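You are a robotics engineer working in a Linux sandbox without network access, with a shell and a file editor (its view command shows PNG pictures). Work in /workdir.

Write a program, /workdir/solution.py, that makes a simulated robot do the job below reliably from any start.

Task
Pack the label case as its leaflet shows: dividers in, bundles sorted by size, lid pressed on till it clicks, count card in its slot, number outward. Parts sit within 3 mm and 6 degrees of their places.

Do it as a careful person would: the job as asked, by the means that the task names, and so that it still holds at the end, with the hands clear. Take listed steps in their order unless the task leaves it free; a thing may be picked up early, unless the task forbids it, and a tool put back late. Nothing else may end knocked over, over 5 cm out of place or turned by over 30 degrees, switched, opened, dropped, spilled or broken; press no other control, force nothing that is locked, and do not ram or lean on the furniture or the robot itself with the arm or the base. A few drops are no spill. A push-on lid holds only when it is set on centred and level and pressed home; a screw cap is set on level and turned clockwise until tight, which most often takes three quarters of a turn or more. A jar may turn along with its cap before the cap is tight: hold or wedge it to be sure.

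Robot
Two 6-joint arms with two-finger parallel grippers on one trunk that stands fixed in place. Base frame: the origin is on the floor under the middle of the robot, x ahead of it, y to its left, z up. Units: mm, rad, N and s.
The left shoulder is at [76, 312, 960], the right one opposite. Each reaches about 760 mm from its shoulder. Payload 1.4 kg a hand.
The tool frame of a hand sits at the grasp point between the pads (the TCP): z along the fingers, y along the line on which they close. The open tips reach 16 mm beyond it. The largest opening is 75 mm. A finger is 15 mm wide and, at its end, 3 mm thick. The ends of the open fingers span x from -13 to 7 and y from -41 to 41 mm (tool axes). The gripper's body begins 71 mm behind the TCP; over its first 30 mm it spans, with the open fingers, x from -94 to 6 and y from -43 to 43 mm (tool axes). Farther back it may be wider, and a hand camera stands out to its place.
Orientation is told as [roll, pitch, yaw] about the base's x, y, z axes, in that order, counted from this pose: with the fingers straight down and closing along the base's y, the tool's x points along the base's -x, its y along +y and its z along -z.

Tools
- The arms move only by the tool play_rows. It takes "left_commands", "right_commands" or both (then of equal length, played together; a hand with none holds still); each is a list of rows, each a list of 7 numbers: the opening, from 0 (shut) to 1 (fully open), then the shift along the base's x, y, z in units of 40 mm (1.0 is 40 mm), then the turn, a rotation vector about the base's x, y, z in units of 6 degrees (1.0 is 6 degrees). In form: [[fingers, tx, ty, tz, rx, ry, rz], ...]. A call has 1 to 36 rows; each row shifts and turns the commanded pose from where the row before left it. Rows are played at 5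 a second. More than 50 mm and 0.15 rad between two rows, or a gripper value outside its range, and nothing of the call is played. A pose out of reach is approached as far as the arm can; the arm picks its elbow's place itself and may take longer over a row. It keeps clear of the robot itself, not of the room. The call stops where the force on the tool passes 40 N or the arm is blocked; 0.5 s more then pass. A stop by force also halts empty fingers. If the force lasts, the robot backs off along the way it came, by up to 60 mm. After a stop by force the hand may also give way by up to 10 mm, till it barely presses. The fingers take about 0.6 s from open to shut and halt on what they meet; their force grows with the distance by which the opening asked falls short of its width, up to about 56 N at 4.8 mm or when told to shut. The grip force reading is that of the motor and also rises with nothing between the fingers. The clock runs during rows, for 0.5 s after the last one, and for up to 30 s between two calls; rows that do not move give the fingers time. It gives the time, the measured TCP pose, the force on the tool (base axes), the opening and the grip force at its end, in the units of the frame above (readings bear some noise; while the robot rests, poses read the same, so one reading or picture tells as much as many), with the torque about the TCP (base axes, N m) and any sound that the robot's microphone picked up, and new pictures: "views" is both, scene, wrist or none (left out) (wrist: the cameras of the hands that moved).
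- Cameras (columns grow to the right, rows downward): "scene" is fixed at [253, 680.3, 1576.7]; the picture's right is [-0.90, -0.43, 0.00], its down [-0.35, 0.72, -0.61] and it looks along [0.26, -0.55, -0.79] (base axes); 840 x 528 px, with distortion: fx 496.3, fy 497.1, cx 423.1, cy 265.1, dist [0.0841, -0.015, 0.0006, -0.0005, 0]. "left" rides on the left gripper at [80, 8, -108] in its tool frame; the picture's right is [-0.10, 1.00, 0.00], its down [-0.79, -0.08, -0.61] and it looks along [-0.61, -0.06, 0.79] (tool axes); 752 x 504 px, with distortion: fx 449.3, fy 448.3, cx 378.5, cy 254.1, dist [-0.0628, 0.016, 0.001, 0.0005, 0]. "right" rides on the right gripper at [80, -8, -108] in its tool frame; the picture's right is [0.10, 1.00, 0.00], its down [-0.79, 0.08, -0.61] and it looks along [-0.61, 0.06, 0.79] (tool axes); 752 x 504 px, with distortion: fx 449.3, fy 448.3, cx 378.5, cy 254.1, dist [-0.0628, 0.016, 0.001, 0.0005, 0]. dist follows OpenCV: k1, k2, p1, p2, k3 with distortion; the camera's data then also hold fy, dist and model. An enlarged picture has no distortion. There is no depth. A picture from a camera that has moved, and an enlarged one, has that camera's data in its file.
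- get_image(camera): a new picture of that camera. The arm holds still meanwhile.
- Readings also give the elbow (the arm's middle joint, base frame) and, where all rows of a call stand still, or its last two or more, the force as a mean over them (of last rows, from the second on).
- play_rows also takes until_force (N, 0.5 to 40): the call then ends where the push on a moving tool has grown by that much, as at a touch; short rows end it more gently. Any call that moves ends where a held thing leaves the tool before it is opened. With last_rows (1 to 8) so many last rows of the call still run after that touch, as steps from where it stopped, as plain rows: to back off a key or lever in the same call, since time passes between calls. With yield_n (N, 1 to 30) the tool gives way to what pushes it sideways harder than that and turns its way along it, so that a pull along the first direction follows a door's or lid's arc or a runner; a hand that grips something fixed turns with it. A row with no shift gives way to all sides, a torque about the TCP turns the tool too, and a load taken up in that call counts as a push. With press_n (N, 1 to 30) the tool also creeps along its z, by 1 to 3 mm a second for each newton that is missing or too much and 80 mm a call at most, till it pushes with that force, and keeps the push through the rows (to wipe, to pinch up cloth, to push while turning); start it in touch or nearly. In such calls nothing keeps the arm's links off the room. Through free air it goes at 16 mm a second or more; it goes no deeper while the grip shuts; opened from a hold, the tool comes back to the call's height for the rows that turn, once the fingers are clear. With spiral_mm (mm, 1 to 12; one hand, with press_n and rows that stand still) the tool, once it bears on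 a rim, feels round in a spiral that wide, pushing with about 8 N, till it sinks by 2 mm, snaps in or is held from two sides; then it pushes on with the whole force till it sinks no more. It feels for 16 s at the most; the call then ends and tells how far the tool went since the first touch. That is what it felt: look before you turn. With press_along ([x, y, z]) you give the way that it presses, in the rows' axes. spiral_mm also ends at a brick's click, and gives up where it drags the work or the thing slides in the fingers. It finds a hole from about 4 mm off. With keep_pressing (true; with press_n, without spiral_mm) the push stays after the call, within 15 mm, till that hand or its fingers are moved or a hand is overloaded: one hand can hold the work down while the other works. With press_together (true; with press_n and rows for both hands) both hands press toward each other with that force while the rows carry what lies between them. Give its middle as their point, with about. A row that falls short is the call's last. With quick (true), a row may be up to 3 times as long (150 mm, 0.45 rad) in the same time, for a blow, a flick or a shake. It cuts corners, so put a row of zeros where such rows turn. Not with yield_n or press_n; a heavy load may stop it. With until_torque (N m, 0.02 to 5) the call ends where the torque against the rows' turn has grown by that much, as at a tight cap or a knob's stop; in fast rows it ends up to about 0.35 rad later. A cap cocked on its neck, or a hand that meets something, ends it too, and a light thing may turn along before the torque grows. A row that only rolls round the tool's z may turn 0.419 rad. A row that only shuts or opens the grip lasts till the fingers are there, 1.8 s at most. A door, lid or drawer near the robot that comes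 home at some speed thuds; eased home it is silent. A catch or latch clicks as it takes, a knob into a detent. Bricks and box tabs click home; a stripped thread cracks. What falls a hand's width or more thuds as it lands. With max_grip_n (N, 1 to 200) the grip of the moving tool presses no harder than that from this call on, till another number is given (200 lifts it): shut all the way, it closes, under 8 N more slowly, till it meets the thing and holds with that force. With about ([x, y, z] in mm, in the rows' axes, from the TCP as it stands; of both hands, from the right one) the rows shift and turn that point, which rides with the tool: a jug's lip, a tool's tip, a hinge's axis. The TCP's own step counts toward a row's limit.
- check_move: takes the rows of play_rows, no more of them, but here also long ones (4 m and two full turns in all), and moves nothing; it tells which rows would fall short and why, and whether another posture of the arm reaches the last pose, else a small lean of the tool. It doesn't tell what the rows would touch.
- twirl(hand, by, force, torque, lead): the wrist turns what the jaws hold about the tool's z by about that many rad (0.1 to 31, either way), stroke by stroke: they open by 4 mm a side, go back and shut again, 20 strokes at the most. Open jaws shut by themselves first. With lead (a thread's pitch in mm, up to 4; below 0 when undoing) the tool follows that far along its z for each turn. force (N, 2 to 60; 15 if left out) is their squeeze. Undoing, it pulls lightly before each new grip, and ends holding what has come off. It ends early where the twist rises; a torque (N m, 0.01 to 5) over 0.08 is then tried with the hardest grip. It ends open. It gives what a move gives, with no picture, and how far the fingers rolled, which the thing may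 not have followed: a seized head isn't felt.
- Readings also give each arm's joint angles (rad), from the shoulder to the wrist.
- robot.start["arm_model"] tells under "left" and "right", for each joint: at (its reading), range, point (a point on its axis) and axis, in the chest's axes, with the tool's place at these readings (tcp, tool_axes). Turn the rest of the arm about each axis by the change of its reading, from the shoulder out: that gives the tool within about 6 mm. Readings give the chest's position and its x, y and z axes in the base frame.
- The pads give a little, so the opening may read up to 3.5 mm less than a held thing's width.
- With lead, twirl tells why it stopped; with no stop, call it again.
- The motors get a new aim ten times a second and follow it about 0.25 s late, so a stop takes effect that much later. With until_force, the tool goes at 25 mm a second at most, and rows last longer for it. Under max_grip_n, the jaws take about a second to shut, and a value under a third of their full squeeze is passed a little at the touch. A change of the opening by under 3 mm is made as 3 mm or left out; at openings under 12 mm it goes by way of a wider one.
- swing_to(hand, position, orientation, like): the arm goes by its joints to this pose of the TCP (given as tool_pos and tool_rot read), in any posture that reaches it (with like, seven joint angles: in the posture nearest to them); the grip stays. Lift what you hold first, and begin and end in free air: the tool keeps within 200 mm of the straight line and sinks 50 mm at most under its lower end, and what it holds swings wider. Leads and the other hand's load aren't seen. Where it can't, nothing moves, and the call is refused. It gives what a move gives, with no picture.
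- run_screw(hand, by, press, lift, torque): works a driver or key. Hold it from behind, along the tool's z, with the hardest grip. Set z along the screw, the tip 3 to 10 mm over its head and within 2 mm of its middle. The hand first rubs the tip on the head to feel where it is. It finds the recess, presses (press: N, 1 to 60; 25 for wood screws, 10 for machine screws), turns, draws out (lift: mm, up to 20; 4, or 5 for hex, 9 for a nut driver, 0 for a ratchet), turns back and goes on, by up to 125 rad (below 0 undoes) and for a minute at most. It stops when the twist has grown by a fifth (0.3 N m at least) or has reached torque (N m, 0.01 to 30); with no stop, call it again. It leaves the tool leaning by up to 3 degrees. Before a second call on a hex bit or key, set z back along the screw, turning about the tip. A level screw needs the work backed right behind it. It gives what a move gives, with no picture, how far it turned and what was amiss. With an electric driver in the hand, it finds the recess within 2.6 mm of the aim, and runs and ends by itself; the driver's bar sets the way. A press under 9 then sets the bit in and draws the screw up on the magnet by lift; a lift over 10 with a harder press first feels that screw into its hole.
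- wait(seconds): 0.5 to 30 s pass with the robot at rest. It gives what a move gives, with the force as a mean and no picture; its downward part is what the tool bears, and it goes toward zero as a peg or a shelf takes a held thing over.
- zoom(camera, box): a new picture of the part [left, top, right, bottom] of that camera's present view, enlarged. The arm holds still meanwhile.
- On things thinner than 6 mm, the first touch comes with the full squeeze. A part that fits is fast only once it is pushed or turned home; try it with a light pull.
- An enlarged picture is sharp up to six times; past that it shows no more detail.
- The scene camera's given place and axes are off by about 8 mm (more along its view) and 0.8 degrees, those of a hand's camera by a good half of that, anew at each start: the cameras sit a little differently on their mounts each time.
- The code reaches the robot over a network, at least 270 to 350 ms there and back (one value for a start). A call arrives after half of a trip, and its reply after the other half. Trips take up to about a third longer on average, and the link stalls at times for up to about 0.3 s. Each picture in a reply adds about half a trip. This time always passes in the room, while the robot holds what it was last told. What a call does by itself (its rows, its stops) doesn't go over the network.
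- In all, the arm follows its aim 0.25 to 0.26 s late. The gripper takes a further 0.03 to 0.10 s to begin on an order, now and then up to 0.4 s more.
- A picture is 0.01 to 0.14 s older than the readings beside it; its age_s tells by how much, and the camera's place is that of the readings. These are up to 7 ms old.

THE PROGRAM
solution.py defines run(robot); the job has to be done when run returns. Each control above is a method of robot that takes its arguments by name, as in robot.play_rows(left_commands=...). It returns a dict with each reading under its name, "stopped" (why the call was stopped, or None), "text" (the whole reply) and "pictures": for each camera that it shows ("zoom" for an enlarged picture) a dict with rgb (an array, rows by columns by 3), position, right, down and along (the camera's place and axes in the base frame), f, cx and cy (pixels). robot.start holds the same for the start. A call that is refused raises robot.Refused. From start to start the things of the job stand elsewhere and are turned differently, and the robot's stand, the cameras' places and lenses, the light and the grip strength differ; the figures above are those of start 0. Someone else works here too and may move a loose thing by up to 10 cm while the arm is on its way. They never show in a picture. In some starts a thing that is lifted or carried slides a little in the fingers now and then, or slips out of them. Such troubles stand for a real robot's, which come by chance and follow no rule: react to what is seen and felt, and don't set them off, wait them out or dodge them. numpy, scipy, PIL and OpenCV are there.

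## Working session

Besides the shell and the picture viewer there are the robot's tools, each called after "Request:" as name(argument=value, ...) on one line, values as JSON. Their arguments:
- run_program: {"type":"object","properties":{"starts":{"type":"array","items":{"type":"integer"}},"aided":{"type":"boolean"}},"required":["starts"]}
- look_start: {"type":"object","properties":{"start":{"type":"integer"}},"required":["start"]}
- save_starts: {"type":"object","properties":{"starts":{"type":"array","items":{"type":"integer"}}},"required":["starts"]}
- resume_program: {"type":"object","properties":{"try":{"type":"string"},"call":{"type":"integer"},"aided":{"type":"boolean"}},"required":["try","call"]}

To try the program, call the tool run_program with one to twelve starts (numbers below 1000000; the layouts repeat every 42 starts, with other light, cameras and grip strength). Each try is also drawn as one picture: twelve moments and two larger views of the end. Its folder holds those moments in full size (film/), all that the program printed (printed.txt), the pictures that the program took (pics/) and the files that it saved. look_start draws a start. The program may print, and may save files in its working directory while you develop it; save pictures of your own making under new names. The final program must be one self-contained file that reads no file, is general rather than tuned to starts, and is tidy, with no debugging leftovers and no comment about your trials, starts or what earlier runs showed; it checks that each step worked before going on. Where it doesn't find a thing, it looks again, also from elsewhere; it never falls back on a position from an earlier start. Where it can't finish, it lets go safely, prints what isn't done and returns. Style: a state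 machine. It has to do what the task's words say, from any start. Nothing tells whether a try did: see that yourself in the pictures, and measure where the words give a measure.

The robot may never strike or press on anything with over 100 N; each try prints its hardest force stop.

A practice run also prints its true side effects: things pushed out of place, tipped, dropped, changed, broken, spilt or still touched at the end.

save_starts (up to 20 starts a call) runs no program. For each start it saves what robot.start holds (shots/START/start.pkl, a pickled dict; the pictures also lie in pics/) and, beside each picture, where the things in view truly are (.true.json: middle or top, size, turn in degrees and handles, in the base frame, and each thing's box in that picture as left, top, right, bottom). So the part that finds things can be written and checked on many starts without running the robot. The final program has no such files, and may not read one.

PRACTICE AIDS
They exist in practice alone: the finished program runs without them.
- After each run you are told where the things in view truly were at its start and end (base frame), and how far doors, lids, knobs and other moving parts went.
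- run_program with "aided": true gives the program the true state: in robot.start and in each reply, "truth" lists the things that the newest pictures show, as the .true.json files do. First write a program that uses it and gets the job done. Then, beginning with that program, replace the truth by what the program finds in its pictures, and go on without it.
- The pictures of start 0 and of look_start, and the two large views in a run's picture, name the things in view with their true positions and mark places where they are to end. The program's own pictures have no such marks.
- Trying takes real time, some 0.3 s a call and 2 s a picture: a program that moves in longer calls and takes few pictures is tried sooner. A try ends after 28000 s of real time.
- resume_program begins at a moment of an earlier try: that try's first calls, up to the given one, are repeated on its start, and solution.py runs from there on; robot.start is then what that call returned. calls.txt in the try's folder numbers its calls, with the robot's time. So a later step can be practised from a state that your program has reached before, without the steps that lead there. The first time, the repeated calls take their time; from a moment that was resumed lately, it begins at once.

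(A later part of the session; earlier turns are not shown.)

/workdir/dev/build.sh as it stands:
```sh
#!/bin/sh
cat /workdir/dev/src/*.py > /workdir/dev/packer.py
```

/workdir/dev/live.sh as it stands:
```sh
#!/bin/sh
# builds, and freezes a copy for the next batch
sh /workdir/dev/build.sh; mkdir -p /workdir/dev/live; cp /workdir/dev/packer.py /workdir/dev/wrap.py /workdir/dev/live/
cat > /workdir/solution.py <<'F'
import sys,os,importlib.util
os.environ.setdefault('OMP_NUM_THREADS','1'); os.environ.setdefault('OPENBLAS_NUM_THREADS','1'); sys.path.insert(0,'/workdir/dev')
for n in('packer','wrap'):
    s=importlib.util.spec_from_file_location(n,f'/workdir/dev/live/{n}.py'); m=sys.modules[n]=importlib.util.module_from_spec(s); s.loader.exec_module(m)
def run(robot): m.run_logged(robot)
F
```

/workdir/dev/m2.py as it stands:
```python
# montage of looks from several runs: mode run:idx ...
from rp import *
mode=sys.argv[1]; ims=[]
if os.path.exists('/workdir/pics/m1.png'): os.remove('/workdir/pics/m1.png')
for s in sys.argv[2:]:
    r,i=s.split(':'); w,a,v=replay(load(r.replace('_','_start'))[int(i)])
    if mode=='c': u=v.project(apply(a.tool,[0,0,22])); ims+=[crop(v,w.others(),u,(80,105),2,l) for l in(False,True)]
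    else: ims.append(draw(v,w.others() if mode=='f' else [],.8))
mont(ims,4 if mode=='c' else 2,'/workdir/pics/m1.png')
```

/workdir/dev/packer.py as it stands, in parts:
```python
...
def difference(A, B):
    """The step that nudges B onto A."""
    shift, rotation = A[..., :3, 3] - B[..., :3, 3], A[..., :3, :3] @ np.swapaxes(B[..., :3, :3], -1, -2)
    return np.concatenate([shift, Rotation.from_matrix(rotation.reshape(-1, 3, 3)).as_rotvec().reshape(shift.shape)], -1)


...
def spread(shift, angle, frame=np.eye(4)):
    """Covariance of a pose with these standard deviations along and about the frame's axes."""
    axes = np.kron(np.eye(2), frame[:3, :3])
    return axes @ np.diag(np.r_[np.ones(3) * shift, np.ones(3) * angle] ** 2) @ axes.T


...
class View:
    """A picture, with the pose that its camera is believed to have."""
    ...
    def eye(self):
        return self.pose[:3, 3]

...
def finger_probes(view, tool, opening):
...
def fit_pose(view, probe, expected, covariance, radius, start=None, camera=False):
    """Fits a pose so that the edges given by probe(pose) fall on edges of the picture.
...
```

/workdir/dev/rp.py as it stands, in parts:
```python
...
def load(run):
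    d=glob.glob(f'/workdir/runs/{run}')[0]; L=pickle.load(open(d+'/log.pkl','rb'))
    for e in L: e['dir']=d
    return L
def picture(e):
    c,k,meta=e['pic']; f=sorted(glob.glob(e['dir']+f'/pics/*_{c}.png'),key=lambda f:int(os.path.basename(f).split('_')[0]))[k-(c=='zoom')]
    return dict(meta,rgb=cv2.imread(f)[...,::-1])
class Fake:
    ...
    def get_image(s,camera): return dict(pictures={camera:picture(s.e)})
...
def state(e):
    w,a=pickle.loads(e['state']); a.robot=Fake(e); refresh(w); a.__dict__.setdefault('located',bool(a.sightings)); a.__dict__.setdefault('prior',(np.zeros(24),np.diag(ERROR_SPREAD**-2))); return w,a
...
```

View /workdir/pics/m1.png

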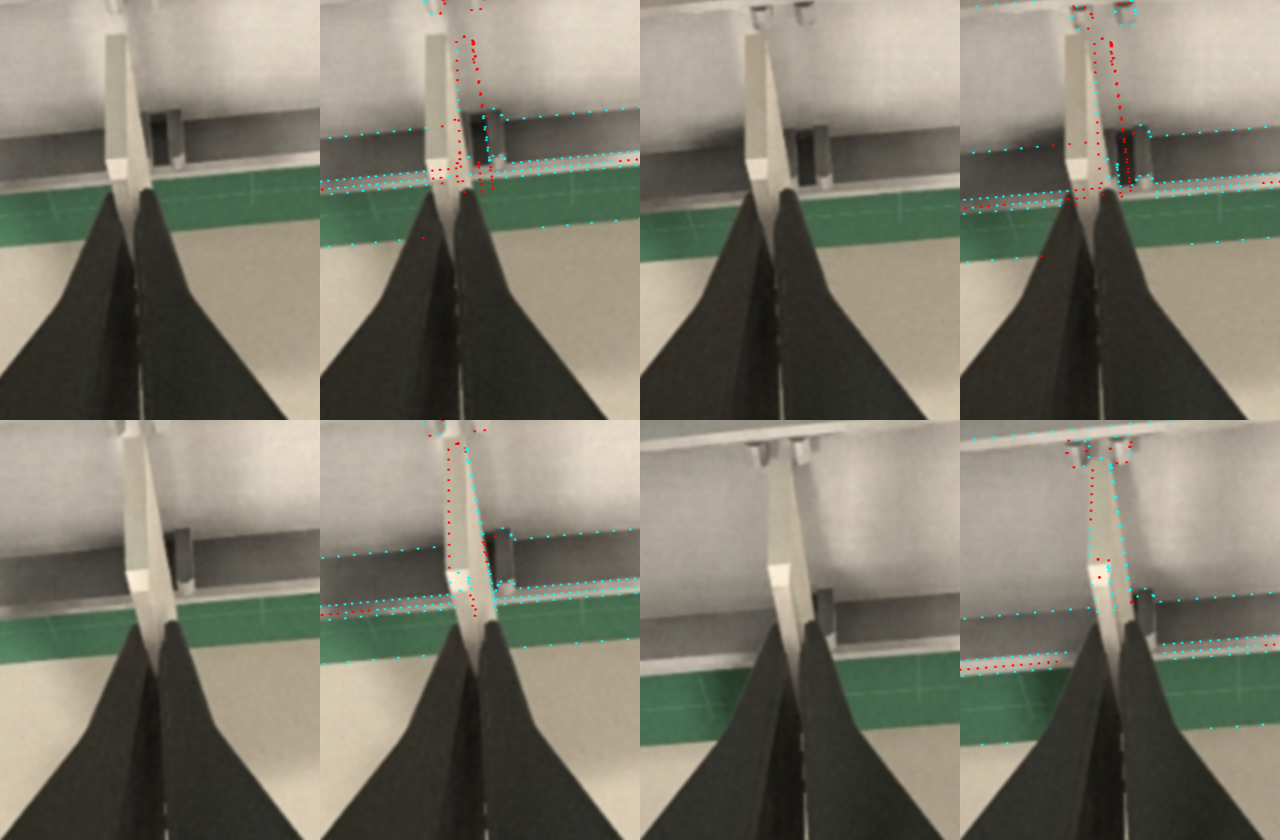

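```bash
cd /workdir; grep -E "^  L(218|219|221) " runs/030_start306/out.txt | cut -c1-30; grep -E "#(669|671|673|675) " runs/030_start306/out.txt | cut -c1-120; sed -n '670,674p' runs/030_start306/calls.txt | cut -c1-150; cat > solution.py <<'E'
import numpy as np
def run(robot):
    def look(tag):
        o=robot.get_image(camera='left'); c=[t for t in o['truth'] if t['name']=='count card'][0]
        print(tag,np.round(c['centre'],1),np.round(o['pictures']['left']['position'],1))
    for k in range(5): look('still')
    for d in (1,1,-1,-1,-1,1):
        robot.play_rows(left_commands=[[0,d/40,0,0,0,0,0]]); look(d); look(' ')
E
```

```text
  L218 #668 tool [-186.36  -74
  L219 #670 tool [-192.29  -73
  L221 #674 tool [-193.1   -73
   #669 t996.9 l n2 g0 d [-5.78  0.18 -1.39] w 1.1 53.1 F [3.7, -1.3, -0.4]   
   #671 t998.5 l n1 g0 d [ 0.27 -0.5   0.96] w 1.1 53.2 F [-0.6, 0.1, -0.3]   
   #673 t1000.1 l n1 g0 d [-0.88  0.33 -0.36] w 1.1 53.2 F [5.6, -2.4, -0.5]   
   #675 t1001.9 l n2 g0 d [ 5.35 -0.88  0.43] w 1.1 53.1 F [-2.5, 1.9, -0.1]   
670 997.2 s get_image
671 998.5 s play_rows
672 998.8 s get_image
673 1000.1 s play_rows
674 1000.4 s get_image
```

Request:
resume_program(try="030_start306", call=672, aided=true)

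```text
start 306: the program ran to its end; ended at 1013 s after 23 calls; force stops 0; side effects: lc card is still touched; picture: runs/031_start306/film.png
truly, at the start (base frame, mm): divider middle [700.0, 295.0, 753.0], turned 0.0 degrees; divider middle [645.0, 295.0, 753.0], turned 0.0 degrees; xxl label bundle middle [438.0, 330.0, 752.0], turned -44.0 degrees; xxxl label bundle middle [482.0, 222.0, 752.0], turned -77.0 degrees; xl label bundle middle [422.0, 157.0, 752.0], turned 127.0 degrees; xxxl label bundle middle [452.0, 85.0, 752.0], turned -95.0 degrees; xxxl label bundle middle [414.0, -54.0, 751.0], turned -68.0 degrees; xxl label bundle middle [395.0, -106.0, 744.0], turned -26.0 degrees; xl label bundle middle [434.0, -182.0, 752.0], turned -118.0 degrees; xxxl label bundle middle [536.0, -208.0, 752.0], turned 2.0 degrees; xxl label bundle middle [626.0, -183.0, 752.0], turned 146.0 degrees; count card middle [590.0, 295.0, 760.0], turned -90.0 degrees; case lid middle [558.0, 97.0, 764.0], turned 92.0 degrees; spare label bundle middle [485.0, -328.0, 742.0], turned -84.0 degrees; l label bundle middle [458.0, 15.0, 752.0], turned -94.0 degrees; small square tray middle [520.0, -440.0, 741.0], turned -90.0 degrees
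truly, at the end (base frame, mm): divider middle [549.0, 65.0, 757.0], turned -98.0 degrees; xxxl label bundle middle [546.0, 45.0, 756.0], turned -98.0 degrees; xxxl label bundle middle [543.0, 17.0, 756.0], turned -98.0 degrees; xxxl label bundle middle [534.0, -40.0, 756.0], turned -98.0 degrees; xxxl label bundle middle [539.0, -11.0, 756.0], turned 82.0 degrees; count card middle [480.0, -25.0, 780.0], turned -99.0 degrees; case lid middle [552.0, 85.0, 773.0], turned 82.0 degrees; l label bundle middle [452.0, 16.0, 752.0], turned -92.0 degrees; label case middle [538.0, 87.0, 748.0], turned -98.0 degrees; green work board middle [578.0, 54.0, 740.0], turned -89.0 degrees; spare label bundle middle [485.0, -328.0, 742.0], turned -84.0 degrees; small square tray middle [520.0, -440.0, 741.0], turned -90.0 degrees; thread reel middle [565.0, -330.0, 757.0], turned 90.0 degrees
still [481. -24. 780.] [489.1 -61.7 925.9]
still [481. -24. 780.] [489.1 -61.7 925.9]
still [481. -24. 781.] [489.1 -61.8 925.9]
still [481. -24. 781.] [489.1 -61.8 925.9]
still [481. -24. 781.] [489.1 -61.8 925.9]
1 [482. -25. 782.] [490.2 -62.3 926.9]
  [482. -25. 782.] [490.2 -62.3 926.9]
1 [482. -25. 782.] [491.2 -61.9 926.8]
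  [482. -25. 782.] [491.2 -61.9 926.8]
-1 [481. -24. 780.] [489.9 -62.3 925.2]
  [481. -24. 780.] [489.9 -62.4 925.2]
-1 [480. -24. 779.] [489.1 -62.1 924.8]
  [480. -24. 779.] [489.1 -62.1 924.8]
-1 [479. -24. 779.] [488.1 -62.6 924.9]
  [479. -24. 779.] [488.1 -62.6 924.9]
1 [480. -25. 780.] [488.9 -62.1 925.3]
  [480. -25. 780.] [488.9 -62.2 925.3]
```

```bash
cd /workdir/dev; sh live.sh; grep -E "^  L2(1[1-9]|2[0-9]) " ../runs/030_start306/out.txt | grep -oE "case .* c[0-9./]+" | tr '\n' ';'; python m2.py c 030_306:215 030_306:219 030_306:221 030_306:228; cat > v7.py <<'E'
from rp import *
for r in sys.argv[1:]:
    L=load(r.replace('_','_start')); out={'left':[],'right':[]}
    for e in L[:10]:
        w,a=state(e); v=View(picture(e)); nominal,v.pose=a.mount_fits[0].pose,np.eye(4)
        if a.width>70:
            f=fit_pose(v,lambda t:finger_probes(v,t,a.width),nominal,spread(7,.004),70)
            out[a.side].append('%.1f %.2f '%(a.width,f.share)+str(difference(f.pose,nominal)[:3].round(1).tolist()))
    for k in out: print(r,k[0],*out[k])
E
python v7.py 030_300 030_304 030_324 030_306
```

```text
case [-118.88   30.68] -9.51 b1.00/87 c0.94/139;case [-123.72   30.54] -9.48 b1.00/69 c0.77/142;case [-122.96   30.38] -9.45 b1.00/65 c0.81/153;case [-119.05   29.81] -9.43 b1.00/65 c0.90/161;case [-119.16   30.13] -9.35 b1.00/66 c0.98/164;case [-119.34   30.66] -9.33 b1.00/60 c0.76/143;case [-119.04   29.93] -9.41 b1.00/78 c0.94/130;case [-123.92   30.02] -9.37 b1.00/67 c0.80/137;case [-123.69   29.92] -9.28 b1.00/63 c0.64/152;case [-124.29   30.34] -9.25 b1.00/64 c0.64/135;case [-119.34   29.8 ] -9.29 b1.00/64 c0.68/168;case [-119.33   30.7 ] -9.26 b1.00/68 c0.74/140;case [-119.65   30.58] -9.26 b1.00/58 c0.74/151;case [-118.93   30.24] -9.38 b1.00/76 c0.94/132;case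 [-123.71   31.71] -9.33 b1.00/68 c0.79/136;case [-122.5    30.67] -9.43 b1.00/65 c0.78/159;case [-123.7    30.15] -9.39 b1.00/66 c0.81/135;case [-119.12   29.16] -9.38 b1.00/64 c0.93/161;case [-123.93   30.55] -9.33 b1.00/67 c0.76/142;030_300 l 75.0 0.51 [-4.3, -1.5, -3.4] 75.0 0.46 [-4.3, -1.6, -3.4] 75.0 0.32 [-2.6, -2.7, 3.8] 75.0 0.16 [-3.7, 9.8, -6.5] 75.0 0.43 [-4.3, -1.5, -3.3] 75.0 0.11 [-1.3, -1.2, 3.4]
030_300 r 75.0 0.66 [-1.8, -3.0, -1.0] 75.0 0.22 [0.7, -4.5, 9.4] 75.0 0.40 [-3.7, -3.6, 5.5] 75.0 0.15 [-2.7, -3.0, -4.9]
030_304 l 75.0 0.78 [1.0, 2.1, 3.2] 75.0 0.43 [1.0, 2.1, 3.2] 75.0 0.51 [1.0, 2.1, 3.3] 75.0 0.22 [4.6, 3.4, -12.8]
030_304 r 75.0 0.72 [-1.9, -4.5, -1.5] 75.0 0.19 [1.4, -1.6, -0.3] 75.0 0.45 [-2.0, -4.6, -1.2] 75.0 0.18 [1.1, 9.3, 11.6]
030_324 l 75.0 0.68 [3.3, -5.4, -4.2] 75.0 0.33 [3.3, -5.5, -4.1] 75.0 0.21 [6.7, 7.0, 0.9] 75.0 0.20 [3.2, 18.4, -5.2]
030_324 r 75.0 0.75 [-3.3, 1.9, -2.7] 75.0 0.32 [-3.2, 1.9, -2.6] 75.0 0.48 [-3.3, 2.0, -2.9] 75.0 0.28 [-3.2, 1.9, -2.4] 75.0 0.52 [-3.3, 1.9, -2.8]
030_306 l 75.0 0.87 [-1.3, 1.6, -3.6] 75.0 0.48 [-1.4, 1.7, -3.6] 75.0 0.54 [-1.3, 1.6, -3.7] 75.0 0.33 [-1.4, 1.4, -3.5] 75.0 0.53 [-1.4, 1.4, -3.6]
030_306 r 75.0 0.86 [2.5, -0.4, 2.8] 75.0 0.39 [2.5, -0.4, 2.8] 75.0 0.56 [2.5, -0.5, 3.0] 75.0 0.24 [2.3, -0.3, 2.4]
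```

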